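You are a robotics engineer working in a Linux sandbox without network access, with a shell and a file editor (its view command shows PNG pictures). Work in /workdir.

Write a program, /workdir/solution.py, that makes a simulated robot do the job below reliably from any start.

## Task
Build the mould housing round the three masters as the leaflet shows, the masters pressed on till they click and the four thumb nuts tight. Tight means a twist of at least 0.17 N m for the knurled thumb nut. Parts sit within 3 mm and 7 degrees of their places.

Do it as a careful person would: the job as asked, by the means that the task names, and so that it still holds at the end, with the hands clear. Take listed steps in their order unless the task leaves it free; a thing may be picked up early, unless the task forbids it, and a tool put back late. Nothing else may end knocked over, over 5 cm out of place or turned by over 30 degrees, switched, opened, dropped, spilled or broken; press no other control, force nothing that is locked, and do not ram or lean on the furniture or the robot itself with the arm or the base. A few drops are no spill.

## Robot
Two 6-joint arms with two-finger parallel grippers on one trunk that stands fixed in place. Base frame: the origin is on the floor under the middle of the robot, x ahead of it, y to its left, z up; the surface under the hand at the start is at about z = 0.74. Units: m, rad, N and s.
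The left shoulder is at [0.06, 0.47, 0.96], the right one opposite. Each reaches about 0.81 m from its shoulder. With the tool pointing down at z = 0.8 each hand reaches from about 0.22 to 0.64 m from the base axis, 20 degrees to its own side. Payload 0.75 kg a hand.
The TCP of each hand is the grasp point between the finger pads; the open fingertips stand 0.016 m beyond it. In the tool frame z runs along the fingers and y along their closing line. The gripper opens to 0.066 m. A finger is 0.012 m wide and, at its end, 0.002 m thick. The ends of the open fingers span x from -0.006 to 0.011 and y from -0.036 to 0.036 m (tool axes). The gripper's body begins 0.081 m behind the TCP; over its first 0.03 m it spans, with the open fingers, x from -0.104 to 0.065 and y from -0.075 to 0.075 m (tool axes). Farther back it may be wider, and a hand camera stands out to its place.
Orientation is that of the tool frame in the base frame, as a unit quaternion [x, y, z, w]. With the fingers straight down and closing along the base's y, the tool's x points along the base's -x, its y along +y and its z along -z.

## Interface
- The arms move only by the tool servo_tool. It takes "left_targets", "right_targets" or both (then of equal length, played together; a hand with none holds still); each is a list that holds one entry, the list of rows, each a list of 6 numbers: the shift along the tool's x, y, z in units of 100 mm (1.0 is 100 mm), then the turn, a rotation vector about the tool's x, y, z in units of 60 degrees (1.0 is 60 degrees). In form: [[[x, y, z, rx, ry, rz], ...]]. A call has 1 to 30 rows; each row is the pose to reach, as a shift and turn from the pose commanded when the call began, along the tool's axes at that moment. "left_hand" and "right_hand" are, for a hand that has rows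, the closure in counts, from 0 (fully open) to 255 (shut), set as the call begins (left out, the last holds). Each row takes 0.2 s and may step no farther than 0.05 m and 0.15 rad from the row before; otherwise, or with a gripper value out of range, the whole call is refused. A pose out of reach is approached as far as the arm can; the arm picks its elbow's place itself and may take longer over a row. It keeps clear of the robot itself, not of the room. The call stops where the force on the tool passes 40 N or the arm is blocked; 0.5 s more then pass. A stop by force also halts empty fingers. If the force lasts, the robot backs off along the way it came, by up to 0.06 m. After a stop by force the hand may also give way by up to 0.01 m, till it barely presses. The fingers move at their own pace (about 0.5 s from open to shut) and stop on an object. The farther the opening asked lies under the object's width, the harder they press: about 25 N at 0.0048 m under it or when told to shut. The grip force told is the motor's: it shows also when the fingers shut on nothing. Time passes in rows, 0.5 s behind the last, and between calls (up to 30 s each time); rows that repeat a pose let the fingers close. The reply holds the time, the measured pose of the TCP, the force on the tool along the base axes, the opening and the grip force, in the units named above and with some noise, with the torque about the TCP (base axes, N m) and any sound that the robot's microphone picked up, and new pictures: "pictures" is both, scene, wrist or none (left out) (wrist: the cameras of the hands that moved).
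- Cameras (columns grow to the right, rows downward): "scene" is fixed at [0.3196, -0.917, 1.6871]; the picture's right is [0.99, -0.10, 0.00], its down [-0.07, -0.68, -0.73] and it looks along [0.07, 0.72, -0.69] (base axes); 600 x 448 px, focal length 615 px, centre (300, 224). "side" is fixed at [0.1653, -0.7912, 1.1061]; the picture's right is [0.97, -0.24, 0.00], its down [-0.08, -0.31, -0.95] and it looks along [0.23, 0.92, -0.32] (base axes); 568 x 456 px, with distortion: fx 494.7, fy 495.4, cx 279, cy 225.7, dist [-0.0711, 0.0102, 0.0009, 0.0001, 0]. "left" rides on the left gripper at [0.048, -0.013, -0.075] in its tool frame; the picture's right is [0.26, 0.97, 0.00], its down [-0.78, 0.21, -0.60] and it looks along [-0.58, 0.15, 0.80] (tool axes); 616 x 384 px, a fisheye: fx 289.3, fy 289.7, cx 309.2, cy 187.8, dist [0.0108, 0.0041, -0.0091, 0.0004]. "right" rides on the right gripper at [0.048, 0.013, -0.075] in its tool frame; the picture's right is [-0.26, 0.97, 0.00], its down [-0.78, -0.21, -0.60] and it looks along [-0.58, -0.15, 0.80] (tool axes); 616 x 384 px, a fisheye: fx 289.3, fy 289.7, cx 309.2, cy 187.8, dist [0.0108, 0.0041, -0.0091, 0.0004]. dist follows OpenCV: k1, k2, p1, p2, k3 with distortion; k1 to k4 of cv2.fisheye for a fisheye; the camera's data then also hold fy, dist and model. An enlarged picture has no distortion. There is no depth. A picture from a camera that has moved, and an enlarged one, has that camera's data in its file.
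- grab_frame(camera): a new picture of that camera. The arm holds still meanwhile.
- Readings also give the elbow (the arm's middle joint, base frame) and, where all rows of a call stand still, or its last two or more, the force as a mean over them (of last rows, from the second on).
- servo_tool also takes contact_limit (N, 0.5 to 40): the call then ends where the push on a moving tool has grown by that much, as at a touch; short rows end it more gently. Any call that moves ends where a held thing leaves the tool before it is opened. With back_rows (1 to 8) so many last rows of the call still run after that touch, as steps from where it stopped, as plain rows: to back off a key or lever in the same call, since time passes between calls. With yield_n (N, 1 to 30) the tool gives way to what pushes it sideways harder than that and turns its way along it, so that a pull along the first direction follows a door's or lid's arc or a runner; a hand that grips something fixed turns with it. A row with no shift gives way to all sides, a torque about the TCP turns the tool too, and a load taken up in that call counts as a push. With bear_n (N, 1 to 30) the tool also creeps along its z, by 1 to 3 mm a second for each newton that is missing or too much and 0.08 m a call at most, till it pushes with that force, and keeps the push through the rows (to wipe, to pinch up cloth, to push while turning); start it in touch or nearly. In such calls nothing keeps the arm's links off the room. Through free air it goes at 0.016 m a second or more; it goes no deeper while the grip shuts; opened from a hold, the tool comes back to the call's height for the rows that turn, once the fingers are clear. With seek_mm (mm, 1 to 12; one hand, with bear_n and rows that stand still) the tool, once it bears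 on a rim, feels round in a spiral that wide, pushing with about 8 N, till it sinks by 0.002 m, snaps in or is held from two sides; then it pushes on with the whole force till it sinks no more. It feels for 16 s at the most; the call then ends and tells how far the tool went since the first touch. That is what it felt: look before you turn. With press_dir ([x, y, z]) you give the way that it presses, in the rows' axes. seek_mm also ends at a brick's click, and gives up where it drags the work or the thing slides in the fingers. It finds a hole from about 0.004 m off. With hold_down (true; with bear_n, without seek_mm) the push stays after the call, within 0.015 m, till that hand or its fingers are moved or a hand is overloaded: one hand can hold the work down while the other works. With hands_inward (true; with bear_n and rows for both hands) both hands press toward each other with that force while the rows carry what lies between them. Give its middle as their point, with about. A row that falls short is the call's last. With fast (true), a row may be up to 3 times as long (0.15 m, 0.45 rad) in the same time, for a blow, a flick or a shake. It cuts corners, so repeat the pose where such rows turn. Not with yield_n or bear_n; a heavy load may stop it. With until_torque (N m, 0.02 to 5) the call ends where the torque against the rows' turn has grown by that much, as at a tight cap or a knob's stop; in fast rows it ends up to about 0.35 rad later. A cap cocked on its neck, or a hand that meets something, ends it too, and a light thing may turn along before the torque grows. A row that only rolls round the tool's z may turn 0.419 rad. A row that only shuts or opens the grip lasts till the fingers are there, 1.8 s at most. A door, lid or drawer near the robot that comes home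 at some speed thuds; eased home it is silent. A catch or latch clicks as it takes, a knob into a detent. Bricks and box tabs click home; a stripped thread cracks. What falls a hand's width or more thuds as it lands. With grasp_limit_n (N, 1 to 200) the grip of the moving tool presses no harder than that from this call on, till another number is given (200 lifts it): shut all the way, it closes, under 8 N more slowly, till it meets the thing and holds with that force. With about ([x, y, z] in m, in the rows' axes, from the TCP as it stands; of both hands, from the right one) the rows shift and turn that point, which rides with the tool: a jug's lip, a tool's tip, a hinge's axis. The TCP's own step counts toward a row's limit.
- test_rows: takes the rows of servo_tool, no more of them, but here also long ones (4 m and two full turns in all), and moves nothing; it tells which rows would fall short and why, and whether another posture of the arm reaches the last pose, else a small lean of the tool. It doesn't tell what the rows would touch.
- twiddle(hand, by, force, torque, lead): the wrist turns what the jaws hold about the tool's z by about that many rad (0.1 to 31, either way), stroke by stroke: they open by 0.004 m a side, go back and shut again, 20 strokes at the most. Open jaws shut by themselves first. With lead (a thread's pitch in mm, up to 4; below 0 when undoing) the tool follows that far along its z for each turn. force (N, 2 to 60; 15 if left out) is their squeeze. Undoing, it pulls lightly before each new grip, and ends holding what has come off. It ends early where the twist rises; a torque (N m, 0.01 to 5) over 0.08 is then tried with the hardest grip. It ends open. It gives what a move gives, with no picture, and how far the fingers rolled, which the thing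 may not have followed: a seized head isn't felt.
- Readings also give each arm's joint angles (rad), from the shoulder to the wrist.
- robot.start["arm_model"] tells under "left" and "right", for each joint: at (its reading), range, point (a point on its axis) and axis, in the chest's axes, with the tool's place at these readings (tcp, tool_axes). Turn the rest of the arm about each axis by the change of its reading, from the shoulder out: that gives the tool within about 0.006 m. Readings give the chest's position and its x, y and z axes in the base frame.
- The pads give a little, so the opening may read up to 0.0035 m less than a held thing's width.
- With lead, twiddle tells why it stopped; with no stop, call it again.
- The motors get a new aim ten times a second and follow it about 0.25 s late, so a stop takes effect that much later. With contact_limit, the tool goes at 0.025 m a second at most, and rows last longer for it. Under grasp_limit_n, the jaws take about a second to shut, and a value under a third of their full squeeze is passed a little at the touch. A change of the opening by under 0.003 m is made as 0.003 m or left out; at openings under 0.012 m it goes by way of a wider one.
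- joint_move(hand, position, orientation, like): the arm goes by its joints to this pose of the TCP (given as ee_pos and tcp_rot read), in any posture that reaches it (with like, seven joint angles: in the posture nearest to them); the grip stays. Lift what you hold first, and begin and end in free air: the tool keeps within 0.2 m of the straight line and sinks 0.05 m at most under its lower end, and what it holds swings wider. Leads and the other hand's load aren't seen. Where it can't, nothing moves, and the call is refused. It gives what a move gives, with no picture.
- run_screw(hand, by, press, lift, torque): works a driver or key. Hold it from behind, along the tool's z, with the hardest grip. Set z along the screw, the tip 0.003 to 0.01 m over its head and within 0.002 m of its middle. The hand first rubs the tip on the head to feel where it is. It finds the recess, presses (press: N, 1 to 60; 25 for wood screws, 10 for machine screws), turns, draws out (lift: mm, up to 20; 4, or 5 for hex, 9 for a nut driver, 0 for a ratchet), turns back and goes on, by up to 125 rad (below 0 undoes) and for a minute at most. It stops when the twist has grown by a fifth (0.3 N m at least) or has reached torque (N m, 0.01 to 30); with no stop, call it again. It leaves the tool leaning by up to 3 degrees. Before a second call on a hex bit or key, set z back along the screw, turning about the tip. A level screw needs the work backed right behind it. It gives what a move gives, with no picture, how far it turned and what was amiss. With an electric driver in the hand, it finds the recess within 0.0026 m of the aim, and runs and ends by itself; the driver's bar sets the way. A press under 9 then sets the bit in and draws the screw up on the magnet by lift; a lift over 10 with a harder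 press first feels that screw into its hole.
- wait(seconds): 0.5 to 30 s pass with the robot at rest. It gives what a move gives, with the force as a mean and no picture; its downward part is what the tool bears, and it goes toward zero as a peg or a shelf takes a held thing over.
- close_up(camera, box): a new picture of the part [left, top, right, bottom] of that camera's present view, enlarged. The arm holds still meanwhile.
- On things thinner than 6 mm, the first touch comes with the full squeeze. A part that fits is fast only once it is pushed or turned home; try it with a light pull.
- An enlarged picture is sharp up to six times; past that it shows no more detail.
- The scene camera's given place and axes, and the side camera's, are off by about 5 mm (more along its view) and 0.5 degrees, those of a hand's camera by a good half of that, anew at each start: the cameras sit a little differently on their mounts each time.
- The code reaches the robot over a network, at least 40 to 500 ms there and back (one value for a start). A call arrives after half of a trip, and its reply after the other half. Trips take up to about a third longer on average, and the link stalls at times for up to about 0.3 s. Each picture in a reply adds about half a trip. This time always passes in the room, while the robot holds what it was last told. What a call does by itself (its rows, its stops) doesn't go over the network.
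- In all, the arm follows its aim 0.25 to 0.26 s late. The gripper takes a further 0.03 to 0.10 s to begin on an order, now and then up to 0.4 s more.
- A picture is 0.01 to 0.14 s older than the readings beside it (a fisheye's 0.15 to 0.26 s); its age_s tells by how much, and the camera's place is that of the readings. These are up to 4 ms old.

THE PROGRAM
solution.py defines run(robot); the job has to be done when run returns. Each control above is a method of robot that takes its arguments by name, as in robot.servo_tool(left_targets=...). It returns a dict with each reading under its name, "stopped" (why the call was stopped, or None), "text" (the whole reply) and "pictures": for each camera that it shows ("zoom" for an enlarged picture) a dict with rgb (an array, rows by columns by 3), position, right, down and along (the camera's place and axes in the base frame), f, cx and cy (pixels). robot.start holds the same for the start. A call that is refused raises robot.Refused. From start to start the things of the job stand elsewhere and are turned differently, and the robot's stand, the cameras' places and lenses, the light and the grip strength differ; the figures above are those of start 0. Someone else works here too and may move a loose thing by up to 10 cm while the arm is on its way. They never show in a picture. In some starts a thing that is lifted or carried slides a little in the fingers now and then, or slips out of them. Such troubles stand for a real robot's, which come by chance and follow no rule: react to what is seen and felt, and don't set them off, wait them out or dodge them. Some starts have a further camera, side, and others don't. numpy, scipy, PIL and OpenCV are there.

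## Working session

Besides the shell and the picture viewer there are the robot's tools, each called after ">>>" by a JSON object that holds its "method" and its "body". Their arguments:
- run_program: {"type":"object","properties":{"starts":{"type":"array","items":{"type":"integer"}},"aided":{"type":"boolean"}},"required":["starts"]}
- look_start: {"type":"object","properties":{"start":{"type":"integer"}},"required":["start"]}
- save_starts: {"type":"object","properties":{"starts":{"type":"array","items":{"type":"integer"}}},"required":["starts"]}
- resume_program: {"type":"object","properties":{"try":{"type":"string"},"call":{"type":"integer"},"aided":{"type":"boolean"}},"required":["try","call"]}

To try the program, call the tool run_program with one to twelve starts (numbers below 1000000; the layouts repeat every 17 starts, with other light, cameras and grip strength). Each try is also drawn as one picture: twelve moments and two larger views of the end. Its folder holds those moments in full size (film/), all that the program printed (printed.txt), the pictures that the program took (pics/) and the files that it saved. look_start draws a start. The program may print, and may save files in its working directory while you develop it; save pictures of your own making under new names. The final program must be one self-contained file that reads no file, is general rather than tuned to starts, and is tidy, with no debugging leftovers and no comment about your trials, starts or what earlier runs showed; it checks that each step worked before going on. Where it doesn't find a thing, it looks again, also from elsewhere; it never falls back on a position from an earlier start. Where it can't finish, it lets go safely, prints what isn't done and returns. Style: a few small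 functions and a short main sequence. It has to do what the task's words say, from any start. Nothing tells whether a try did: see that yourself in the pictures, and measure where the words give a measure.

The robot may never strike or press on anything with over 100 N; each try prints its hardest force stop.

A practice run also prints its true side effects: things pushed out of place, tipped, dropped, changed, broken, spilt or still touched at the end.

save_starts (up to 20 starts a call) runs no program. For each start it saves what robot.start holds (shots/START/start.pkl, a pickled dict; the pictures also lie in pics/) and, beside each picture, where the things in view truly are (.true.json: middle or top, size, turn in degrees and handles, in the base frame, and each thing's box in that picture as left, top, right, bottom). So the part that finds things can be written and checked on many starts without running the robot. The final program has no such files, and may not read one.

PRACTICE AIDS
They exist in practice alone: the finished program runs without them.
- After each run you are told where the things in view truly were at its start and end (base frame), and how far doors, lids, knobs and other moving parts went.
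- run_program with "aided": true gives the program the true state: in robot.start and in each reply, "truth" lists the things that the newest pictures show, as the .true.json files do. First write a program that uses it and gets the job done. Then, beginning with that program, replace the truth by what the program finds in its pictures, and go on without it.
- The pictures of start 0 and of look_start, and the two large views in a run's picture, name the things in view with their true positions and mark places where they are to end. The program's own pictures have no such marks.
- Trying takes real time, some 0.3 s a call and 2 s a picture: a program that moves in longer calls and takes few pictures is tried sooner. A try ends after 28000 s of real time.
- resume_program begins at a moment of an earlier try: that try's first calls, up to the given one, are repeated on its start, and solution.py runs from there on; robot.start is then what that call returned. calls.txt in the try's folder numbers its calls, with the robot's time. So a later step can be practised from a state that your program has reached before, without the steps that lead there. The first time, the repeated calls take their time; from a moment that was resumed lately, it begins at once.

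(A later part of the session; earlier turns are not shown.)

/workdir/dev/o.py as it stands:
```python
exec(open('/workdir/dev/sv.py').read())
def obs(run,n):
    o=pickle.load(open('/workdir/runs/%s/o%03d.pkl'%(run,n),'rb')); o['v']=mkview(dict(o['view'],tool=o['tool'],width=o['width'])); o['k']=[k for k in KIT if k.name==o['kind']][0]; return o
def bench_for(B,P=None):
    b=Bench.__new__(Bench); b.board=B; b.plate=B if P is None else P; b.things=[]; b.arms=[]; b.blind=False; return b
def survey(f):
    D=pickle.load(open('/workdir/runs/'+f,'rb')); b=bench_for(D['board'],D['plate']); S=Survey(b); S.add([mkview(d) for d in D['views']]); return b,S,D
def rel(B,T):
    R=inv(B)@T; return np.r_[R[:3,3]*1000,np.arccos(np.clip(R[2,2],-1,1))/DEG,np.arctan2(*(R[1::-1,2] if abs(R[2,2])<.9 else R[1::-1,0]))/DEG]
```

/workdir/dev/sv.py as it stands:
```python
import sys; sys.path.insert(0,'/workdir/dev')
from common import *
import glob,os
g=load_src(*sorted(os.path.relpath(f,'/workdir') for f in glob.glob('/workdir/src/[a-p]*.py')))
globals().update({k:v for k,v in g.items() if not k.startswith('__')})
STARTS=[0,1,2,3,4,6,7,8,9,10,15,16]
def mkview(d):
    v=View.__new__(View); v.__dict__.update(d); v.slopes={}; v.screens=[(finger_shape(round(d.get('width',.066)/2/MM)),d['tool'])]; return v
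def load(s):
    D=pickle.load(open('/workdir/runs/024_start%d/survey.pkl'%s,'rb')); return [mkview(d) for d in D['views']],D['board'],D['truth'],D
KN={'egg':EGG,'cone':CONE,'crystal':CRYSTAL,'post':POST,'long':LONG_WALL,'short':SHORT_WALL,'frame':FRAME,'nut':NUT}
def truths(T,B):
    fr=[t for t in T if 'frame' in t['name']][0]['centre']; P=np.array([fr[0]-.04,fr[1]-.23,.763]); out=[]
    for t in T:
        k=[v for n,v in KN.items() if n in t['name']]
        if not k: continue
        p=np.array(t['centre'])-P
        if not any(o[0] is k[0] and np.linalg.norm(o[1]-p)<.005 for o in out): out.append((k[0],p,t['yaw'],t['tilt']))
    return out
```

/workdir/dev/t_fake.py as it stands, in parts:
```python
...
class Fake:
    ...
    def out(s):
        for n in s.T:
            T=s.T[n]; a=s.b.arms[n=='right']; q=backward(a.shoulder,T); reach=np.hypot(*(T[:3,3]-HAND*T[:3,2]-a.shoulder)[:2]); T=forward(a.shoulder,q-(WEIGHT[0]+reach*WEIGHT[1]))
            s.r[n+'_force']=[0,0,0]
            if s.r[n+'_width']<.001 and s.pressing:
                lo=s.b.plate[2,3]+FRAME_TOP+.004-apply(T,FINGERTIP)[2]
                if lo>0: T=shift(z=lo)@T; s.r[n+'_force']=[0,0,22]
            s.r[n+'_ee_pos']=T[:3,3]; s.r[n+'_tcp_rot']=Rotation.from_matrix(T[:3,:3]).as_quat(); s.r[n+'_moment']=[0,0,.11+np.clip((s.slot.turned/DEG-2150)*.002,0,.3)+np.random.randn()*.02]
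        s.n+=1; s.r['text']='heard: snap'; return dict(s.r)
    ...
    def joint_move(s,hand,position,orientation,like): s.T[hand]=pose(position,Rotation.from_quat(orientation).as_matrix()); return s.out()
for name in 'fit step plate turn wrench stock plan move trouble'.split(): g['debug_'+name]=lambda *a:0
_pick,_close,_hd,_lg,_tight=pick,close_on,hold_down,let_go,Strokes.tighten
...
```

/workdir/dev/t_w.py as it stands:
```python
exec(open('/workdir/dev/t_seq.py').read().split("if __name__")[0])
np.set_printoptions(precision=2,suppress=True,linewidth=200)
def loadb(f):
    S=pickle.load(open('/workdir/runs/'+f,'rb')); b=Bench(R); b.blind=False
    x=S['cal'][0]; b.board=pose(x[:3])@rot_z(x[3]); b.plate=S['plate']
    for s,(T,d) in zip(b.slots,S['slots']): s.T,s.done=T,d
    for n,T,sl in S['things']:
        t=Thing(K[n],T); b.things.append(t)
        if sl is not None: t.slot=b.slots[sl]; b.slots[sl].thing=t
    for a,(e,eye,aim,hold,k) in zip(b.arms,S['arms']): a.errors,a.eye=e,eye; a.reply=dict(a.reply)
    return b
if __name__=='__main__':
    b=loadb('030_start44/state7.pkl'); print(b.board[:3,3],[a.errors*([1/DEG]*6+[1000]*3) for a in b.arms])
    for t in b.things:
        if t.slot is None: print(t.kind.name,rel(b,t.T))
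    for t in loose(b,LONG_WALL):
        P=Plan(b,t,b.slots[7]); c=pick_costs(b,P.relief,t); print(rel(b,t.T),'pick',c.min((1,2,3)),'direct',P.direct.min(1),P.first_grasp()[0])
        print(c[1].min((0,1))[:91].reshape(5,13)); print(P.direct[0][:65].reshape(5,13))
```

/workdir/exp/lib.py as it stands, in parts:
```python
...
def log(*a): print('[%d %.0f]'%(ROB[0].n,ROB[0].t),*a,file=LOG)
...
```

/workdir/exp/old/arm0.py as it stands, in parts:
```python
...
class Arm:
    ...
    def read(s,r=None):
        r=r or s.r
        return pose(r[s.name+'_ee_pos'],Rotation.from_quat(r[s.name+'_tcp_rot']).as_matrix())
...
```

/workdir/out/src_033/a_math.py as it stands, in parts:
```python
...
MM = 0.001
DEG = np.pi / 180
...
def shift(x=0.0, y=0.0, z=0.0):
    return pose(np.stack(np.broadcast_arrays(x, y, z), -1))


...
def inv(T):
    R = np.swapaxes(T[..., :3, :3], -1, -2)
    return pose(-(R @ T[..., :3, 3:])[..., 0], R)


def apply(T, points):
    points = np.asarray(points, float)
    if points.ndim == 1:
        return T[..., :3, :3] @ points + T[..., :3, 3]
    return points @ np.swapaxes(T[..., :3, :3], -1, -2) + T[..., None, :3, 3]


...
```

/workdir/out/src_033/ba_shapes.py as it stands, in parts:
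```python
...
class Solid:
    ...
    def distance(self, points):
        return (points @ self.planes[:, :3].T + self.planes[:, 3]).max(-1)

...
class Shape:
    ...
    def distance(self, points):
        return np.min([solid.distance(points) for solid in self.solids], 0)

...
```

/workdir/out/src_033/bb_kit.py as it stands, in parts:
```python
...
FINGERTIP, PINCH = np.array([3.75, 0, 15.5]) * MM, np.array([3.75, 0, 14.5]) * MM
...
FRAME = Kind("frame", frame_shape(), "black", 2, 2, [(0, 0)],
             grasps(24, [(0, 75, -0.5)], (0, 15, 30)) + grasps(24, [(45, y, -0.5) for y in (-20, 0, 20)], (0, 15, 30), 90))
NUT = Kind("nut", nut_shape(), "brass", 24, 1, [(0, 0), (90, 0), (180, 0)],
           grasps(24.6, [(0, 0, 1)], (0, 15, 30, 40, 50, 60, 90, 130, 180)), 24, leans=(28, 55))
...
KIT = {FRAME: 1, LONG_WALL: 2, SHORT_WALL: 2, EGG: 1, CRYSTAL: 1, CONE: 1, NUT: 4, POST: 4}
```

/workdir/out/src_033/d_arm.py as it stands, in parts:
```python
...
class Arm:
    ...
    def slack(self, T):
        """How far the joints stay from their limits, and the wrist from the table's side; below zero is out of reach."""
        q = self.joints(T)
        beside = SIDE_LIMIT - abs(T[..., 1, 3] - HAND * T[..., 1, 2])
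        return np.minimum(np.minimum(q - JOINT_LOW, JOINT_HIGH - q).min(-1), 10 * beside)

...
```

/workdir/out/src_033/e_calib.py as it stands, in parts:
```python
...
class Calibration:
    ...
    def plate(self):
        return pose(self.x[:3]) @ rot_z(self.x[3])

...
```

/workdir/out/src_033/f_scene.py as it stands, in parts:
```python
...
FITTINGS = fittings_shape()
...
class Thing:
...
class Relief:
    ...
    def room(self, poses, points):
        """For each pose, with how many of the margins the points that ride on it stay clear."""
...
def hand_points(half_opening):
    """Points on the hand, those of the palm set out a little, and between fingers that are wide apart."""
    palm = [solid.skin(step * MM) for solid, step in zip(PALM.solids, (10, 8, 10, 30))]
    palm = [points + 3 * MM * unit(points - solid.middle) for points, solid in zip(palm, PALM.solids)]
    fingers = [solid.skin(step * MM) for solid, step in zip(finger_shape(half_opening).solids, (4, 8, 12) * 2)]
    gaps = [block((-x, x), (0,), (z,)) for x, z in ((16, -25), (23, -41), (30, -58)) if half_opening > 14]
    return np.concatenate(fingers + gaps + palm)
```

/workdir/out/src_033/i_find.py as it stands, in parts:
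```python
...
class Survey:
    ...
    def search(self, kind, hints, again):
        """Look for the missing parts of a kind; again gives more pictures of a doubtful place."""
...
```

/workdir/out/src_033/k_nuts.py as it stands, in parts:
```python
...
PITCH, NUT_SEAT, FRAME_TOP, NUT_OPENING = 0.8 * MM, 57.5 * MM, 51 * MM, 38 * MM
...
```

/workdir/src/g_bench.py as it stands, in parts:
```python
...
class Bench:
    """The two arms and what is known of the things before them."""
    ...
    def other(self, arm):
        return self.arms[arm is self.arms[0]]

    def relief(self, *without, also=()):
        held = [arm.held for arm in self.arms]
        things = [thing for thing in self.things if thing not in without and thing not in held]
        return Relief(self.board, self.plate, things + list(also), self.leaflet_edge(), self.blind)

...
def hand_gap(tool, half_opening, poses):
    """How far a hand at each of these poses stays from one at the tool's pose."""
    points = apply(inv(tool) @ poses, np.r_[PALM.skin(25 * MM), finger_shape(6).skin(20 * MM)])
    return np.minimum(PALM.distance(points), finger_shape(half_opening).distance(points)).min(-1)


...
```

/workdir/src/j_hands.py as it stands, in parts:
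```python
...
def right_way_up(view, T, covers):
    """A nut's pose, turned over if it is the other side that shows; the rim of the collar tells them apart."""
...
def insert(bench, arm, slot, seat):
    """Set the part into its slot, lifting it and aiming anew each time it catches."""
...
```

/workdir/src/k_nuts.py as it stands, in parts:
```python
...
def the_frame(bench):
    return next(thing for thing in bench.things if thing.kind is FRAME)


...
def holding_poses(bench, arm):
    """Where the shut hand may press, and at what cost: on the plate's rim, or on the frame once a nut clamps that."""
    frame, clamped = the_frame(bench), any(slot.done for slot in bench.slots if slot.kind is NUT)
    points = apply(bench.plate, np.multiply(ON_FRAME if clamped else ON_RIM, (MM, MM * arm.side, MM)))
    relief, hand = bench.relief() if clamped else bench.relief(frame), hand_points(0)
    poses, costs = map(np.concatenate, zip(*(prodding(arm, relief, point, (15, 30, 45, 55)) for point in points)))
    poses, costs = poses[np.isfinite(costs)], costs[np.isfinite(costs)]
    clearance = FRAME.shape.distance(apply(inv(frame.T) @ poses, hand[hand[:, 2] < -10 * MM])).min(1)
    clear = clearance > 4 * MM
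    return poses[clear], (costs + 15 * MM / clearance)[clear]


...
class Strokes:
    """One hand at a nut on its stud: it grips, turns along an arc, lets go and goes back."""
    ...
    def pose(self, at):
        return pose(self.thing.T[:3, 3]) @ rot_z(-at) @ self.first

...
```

```bash
cd /workdir; cat > /tmp/h.py <<'E'
__name__='x'; exec(open('/workdir/dev/t_w.py').read())
np.set_printoptions(precision=0)
for P in [(.47,.04),(.52,.14),(.52,.04),(.47,.09),(.57,.09),(.573,.08)]:
    b=Bench(R); b.blind=False; b.board=b.plate=shift(*P,.763)
    b.things=[Thing(s.kind,b.plate@s.T) for s in b.slots[:12]]
    for t,s in zip(b.things,b.slots): t.slot=s; s.done=True
    for s in b.slots[12:]:
        t=Thing(NUT,b.plate@s.T); b.things.append(t); s.thing=t; t.slot=s; t0=time.time()
        arm=b.arms[int(s.T[1,3]<0)]; h=b.other(arm); st=Strokes(b,arm,s); sweep=st.pose(np.linspace(0,st.span,16))
        poses,costs=holding_poses(b,h); spare=np.min([hand_gap(T,19,poses) for T in sweep],0,initial=.06)-.02
        k=np.argmin(costs+.03/np.maximum(spare,1e-9)); T=poses[k]; hp=hand_points(0); fr=the_frame(b)
        pts=apply(inv(b.plate)@T,hp); low=pts[pts[:,2].argmin()]
        print(P,s.T[:2,3]*1000,'span %.0f lean %.0f'%(st.span/DEG,np.arccos(min(1,-st.first[2,2]))/DEG),'| n',len(poses),(spare>0).sum(),'tip',apply(inv(b.plate)@T,FINGERTIP)*1000,'low',low*1000,'lean %.0f'%(np.arccos(-T[2,2])/DEG),'head %.0f'%(np.arctan2(T[1,2],T[0,2])/DEG),'armhead %.0f'%(np.arctan2(*(T[:3,3]-h.shoulder)[1::-1])/DEG),'cam %.1f'%T[2,0],'cost %.1f spare %.0f clr %.0f'%(costs[k],spare[k]*1000,FRAME.shape.distance(apply(inv(fr.T)@T,hp[hp[:,2]<-.01])).min()*1000),'back room',b.relief().room((T@shift(z=-.04))[None],hp),'sl %.2f'%h.slack(T@shift(z=-.04)),'%.1fs'%(time.time()-t0))
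        t.T=shift(z=-.0046)@t.T; s.done=True
E
python3 /tmp/h.py
```

```text
(0.47, 0.04) [ 45. -75.] span 117 lean 35 | n 51 37 tip [-12.  86.   3.] low [-52. 235.  -1.] lean 45 head -75 armhead -40 cam 0.7 cost 5.5 spare 40 clr 11 back room [3] sl 0.37 2.9s
(0.47, 0.04) [45. 75.] span 167 lean 0 | n 82 30 tip [ -0. -72.  54.] low [ -40. -221.   50.] lean 45 head 75 armhead 46 cam 0.7 cost 4.2 spare 27 clr 12 back room [3] sl 0.32 0.6s
(0.47, 0.04) [-45. -75.] span 167 lean 0 | n 139 25 tip [ 0. 72. 54.] low [-77. 205.  50.] lean 45 head -60 armhead -41 cam 0.7 cost 3.7 spare 12 clr 11 back room [3] sl 0.14 0.8s
(0.47, 0.04) [-45.  75.] span 167 lean 0 | n 77 21 tip [ -0. -72.  54.] low [ -40. -221.   50.] lean 45 head 75 armhead 46 cam 0.7 cost 4.2 spare 17 clr 12 back room [3] sl 0.32 0.6s
(0.52, 0.14) [ 45. -75.] span 38 lean 48 | n 49 44 tip [-56.  42.   3.] low [-205.   82.   -1.] lean 45 head -15 armhead -36 cam 0.7 cost 4.4 spare 35 clr 11 back room [3] sl 0.22 0.4s
(0.52, 0.14) [45. 75.] span 167 lean 0 | n 19 16 tip [ -0. -72.  54.] low [ -77. -205.   50.] lean 45 head 60 armhead 49 cam 0.7 cost 3.0 spare 26 clr 11 back room [3] sl 0.19 0.4s
(0.52, 0.14) [-45. -75.] span 80 lean 42 | n 152 109 tip [-0. 72. 54.] low [ 3. 76. 54.] lean 0 head 60 armhead -29 cam -0.0 cost 0.9 spare 26 clr 29 back room [3] sl 0.55 0.8s
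(0.52, 0.14) [-45.  75.] span 167 lean 0 | n 17 8 tip [ -0. -72.  54.] low [ -77. -205.   50.] lean 45 head 60 armhead 49 cam 0.7 cost 3.0 spare 13 clr 11 back room [3] sl 0.19 0.4s
(0.52, 0.04) [ 45. -75.] span 90 lean 42 | n 51 35 tip [-12.  86.   3.] low [-52. 235.  -1.] lean 45 head -75 armhead -37 cam 0.7 cost 5.8 spare 40 clr 11 back room [3] sl 0.42 0.5s
(0.52, 0.04) [45. 75.] span 115 lean 25 | n 59 34 tip [ -0. -72.  54.] low [ -1. -75.  50.] lean 45 head 60 armhead 43 cam -0.7 cost 3.1 spare 26 clr 15 back room [3] sl 0.15 0.5s
(0.52, 0.04) [-45. -75.] span 138 lean 25 | n 115 37 tip [-0. 72. 54.] low [-1. 76. 52.] lean 30 head -75 armhead -37 cam 0.5 cost 3.5 spare 31 clr 18 back room [3] sl 0.59 0.7s
(0.52, 0.04) [-45.  75.] span 167 lean 0 | n 55 17 tip [ -0. -72.  54.] low [ -77. -205.   50.] lean 45 head 60 armhead 43 cam 0.7 cost 3.5 spare 12 clr 11 back room [3] sl 0.14 0.5s
(0.47, 0.09) [ 45. -75.] span 90 lean 42 | n 51 36 tip [-56.  42.   3.] low [-205.   82.   -1.] lean 45 head -15 armhead -44 cam 0.7 cost 5.1 spare 21 clr 11 back room [1] sl 0.32 0.5s
(0.47, 0.09) [45. 75.] span 167 lean 0 | n 54 25 tip [ -0. -72.  54.] low [ -40. -221.   50.] lean 45 head 75 armhead 49 cam 0.7 cost 4.0 spare 30 clr 12 back room [3] sl 0.30 0.6s
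(0.47, 0.09) [-45. -75.] span 128 lean 25 | n 151 60 tip [-0. 72. 54.] low [-2. 76. 52.] lean 30 head -60 armhead -36 cam 0.5 cost 2.7 spare 27 clr 18 back room [3] sl 0.31 0.8s
(0.47, 0.09) [-45.  75.] span 167 lean 0 | n 50 15 tip [ -0. -72.  54.] low [ -40. -221.   50.] lean 45 head 75 armhead 49 cam 0.7 cost 4.0 spare 18 clr 12 back room [3] sl 0.30 0.5s
(0.57, 0.09) [ 45. -75.] span 32 lean 48 | n 47 42 tip [-56.  42.   3.] low [-205.   82.   -1.] lean 45 head -15 armhead -37 cam 0.7 cost 4.6 spare 35 clr 11 back room [3] sl 0.18 0.4s
(0.57, 0.09) [45. 75.] span 112 lean 35 | n 20 17 tip [  0. -72.  54.] low [ -2. -75.  50.] lean 45 head 45 armhead 44 cam -0.7 cost 1.8 spare 23 clr 15 back room [3] sl 0.15 0.3s
(0.57, 0.09) [-45. -75.] span 82 lean 42 | n 90 58 tip [ 0. 72. 54.] low [-4. 74. 52.] lean 30 head -30 armhead -31 cam -0.5 cost 1.1 spare 13 clr 21 back room [3] sl 0.35 0.6s
(0.57, 0.09) [-45.  75.] span 167 lean 0 | n 17 7 tip [ -0. -72.  54.] low [ -77. -205.   50.] lean 45 head 60 armhead 43 cam 0.7 cost 3.5 spare 11 clr 11 back room [3] sl 0.27 0.3s
(0.573, 0.08) [ 45. -75.] span 40 lean 48 | n 47 41 tip [-56.  42.   3.] low [-205.   82.   -1.] lean 45 head -15 armhead -38 cam 0.7 cost 4.7 spare 25 clr 11 back room [3] sl 0.18 0.4s
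(0.573, 0.08) [45. 75.] span 105 lean 35 | n 26 21 tip [  0. -72.  54.] low [ -2. -75.  50.] lean 45 head 45 armhead 43 cam -0.7 cost 1.8 spare 23 clr 15 back room [3] sl 0.14 0.3s
(0.573, 0.08) [-45. -75.] span 90 lean 42 | n 82 46 tip [ 0. 72. 54.] low [-1. 77. 53.] lean 15 head -75 armhead -31 cam 0.3 cost 2.7 spare 34 clr 24 back room [3] sl 0.43 0.5s
(0.573, 0.08) [-45.  75.] span 167 lean 0 | n 23 9 tip [ -0. -72.  54.] low [ -77. -205.   50.] lean 45 head 60 armhead 43 cam 0.7 cost 3.5 spare 11 clr 11 back room [3] sl 0.27 0.4s
```

```bash
cd /workdir; cat > /tmp/c.py <<'E'
exec(open('/workdir/dev/o.py').read())
import glob,re,pickle
K={k.name:k for k in KIT}; n=0
for d in sorted(glob.glob('/workdir/runs/033_start*'))+sorted(glob.glob('/workdir/runs/032_start*')):
    run=d.split('/')[-1]; fl=[]; prev=''
    for l in open(d+'/log.txt'):
        m=re.search(r'\] +(\d+) nut (held)? fit .*sup ([\d.]+)',l)
        if 'end h' in l: prev='end'
        if not m or float(m.group(3))<.3: continue
        o=obs(run,int(m.group(1))); v=o['v']; T=o['T']; R=rel(o['board'],T)
        first=prev=='end'; prev=''
        if R[2]>40 and R[3]<8 and not first and not o['held']: continue
        cov=[(K[k].shape,U) for k,U in o['things'] if np.linalg.norm(U[:3,3]-T[:3,3])<.13]+[(FITTINGS,o['board'])]
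        U=right_way_up(v,T,cov); n+=1
        if U is not T: fl.append(m.group(1)+('h' if o['held'] else 's' if first else ''))
    print(run,fl)
print(n)
E
python3 /tmp/c.py
```

```text
033_start69 []
033_start70 []
033_start71 []
033_start72 []
033_start74 []
033_start75 []
033_start76 ['142', '143h']
033_start77 ['150']
033_start78 []
033_start81 []
033_start82 ['115']
033_start84 ['165', '166h', '167h', '168', '169', '170h', '171h', '179s', '182', '183h', '184h', '187h', '190h', '193h', '196h', '197', '200']
032_start46 ['131', '132h', '133h', '138h', '139h', '144h', '145h', '150h', '151h', '156h', '157h', '162h', '163h', '168h', '169h', '174h', '175h', '176', '179', '180h', '181h', '186h', '187h', '192h', '193h', '198h', '199h', '204h', '205h', '210h', '211h', '216h', '217h', '222h', '223h', '228h']
032_start47 []
032_start48 []
032_start49 []
032_start51 []
032_start53 []
032_start54 []
032_start56 []
032_start57 []
032_start61 []
032_start62 []
032_start67 []
486
```

```bash
cd /workdir; cat > /tmp/ed2.py <<'E'
import sys; sys.path.insert(0,'dev'); from ed import *
K='src/k_nuts.py'
sub(K,'(15, 30, 45, 55)) for point','(15, 30, 38, 45, 55)) for point')
sub(K,'''    clear = clearance > 4 * MM
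''','''    clear = (clearance > 4 * MM) & (relief.room(shift(z=-15 * MM) @ poses, hand[hand[:, 2] < -65 * MM]) > 1)
''')
sub('dev/t_fake.py','lo=s.b.plate[2,3]+FRAME_TOP+.004-','lo=s.b.plate[2,3]+(.051 if s.b.slots[12].done else 0)+.004-')
sub('dev/t_fake.py',"for name in 'fit","g['v6']=to_vector\nfor name in 'fit")
E
python3 /tmp/ed2.py; python3 /tmp/h.py | cut -c1-210 | awk 'NR%4==1 || NR<5'
```

```text
(0.47, 0.04) [ 45. -75.] span 117 lean 35 | n 48 33 tip [-56.  42.   3.] low [-205.   82.   -1.] lean 45 head -15 armhead -48 cam 0.7 cost 5.4 spare 23 clr 11 back room [1] sl 0.35 3.0s
(0.47, 0.04) [45. 75.] span 167 lean 0 | n 103 37 tip [  0. -72.  54.] low [ -2. -75.  51.] lean 38 head 60 armhead 47 cam 0.6 cost 2.6 spare 13 clr 15 back room [3] sl 0.16 0.7s
(0.47, 0.04) [-45. -75.] span 167 lean 0 | n 163 31 tip [ 0. 72. 54.] low [-77. 205.  50.] lean 45 head -60 armhead -41 cam 0.7 cost 3.7 spare 12 clr 11 back room [3] sl 0.14 0.9s
(0.47, 0.04) [-45.  75.] span 167 lean 0 | n 98 26 tip [ -0. -72.  54.] low [ -40. -221.   50.] lean 45 head 75 armhead 46 cam 0.7 cost 4.2 spare 17 clr 12 back room [3] sl 0.32 0.7s
(0.52, 0.14) [ 45. -75.] span 38 lean 48 | n 47 42 tip [-56.  42.   3.] low [-205.   82.   -1.] lean 45 head -15 armhead -36 cam 0.7 cost 4.4 spare 35 clr 11 back room [3] sl 0.22 0.5s
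(0.52, 0.04) [ 45. -75.] span 90 lean 42 | n 48 29 tip [-56.  42.   3.] low [-205.   82.   -1.] lean 45 head -15 armhead -45 cam 0.7 cost 5.1 spare 19 clr 11 back room [3] sl 0.29 0.4s
(0.47, 0.09) [ 45. -75.] span 90 lean 42 | n 48 30 tip [-56.  42.   3.] low [-205.   82.   -1.] lean 45 head -15 armhead -44 cam 0.7 cost 5.1 spare 21 clr 11 back room [1] sl 0.32 0.5s
(0.57, 0.09) [ 45. -75.] span 32 lean 48 | n 47 42 tip [-56.  42.   3.] low [-205.   82.   -1.] lean 45 head -15 armhead -37 cam 0.7 cost 4.6 spare 35 clr 11 back room [3] sl 0.18 0.5s
(0.573, 0.08) [ 45. -75.] span 40 lean 48 | n 48 41 tip [-56.  42.   3.] low [-205.   82.   -1.] lean 45 head -15 armhead -38 cam 0.7 cost 4.7 spare 25 clr 11 back room [3] sl 0.18 0.4s
```

```bash
cd /workdir && ls src exp dev out | head -120 && wc -l src/*.py && cat mk.sh
```

```text
dev:
an1.py
ba.py
cal0.py
cal1.py
common.py
dyn1.py
dyn2.py
dyn3.py
dyn4.py
dyn5.py
ed.py
fing0.py
fing1.py
hand0.py
ins.py
kin0.py
lag.py
lag2.py
leaf.py
lg.sh
mk_layouts.py
montage.py
mosaic.py
nuts.py
o.py
parts0.py
parts1.py
plate0.py
plate1.py
plot.py
rate.py
show9.py
show_sv.py
stiff.py
strokes.py
sv.py
t_cal.py
t_cal2.py
t_cal3.py
t_cal4.py
t_egg.py
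t_fake.py
t_find.py
t_flat.py
t_hold.py
t_maps.py
t_mos.py
t_plan.py
t_seq.py
t_slab.py
t_slab2.py
t_sup.py
t_w.py
tile.py
truths.py
walls.py

exp:
lib.py
old
p1.py
p2.py
p3.py

out:
a.png
a.txt
b.png
b.txt
c0.png
c1.png
c2.png
c3.png
c4.png
c5.png
c6.png
c7.png
cal.pkl
f_cone.png
f_crystal.png
f_egg.png
f_frame.png
f_nut.png
f_post.png
f_wall.png
fing.pkl
flat.txt
j_left.png
j_right.png
layouts.pkl
m0.png
m1.png
m2.png
plate0.pkl
plate1.pkl
solution_033.py
src_028
src_030
src_032
src_033
t.jpg
t.png
t2.jpg
v00.png
v02.png
v03.png
v04.png
v05.png
v06.png
v07.png
v10.png
v11.png
v15.png
v16.png
v17.png
v18.png
v19.png
v20.png
v21.png
   121 src/a_math.py
   132 src/ba_shapes.py
   146 src/bb_kit.py
   212 src/c_vision.py
   185 src/d_arm.py
    98 src/e_calib.py
    91 src/f_scene.py
   163 src/g_bench.py
   203 src/h_plan.py
   165 src/i_find.py
   380 src/j_hands.py
   180 src/k_nuts.py
   174 src/m_main.py
  2250 total
#!/bin/bash
# ./mk.sh ["python statements appended"]
cd /workdir; cat src/[a-p]*.py exp/lib.py > solution.py; echo "$1" >> solution.py; python3 -m py_compile solution.py && echo built
```

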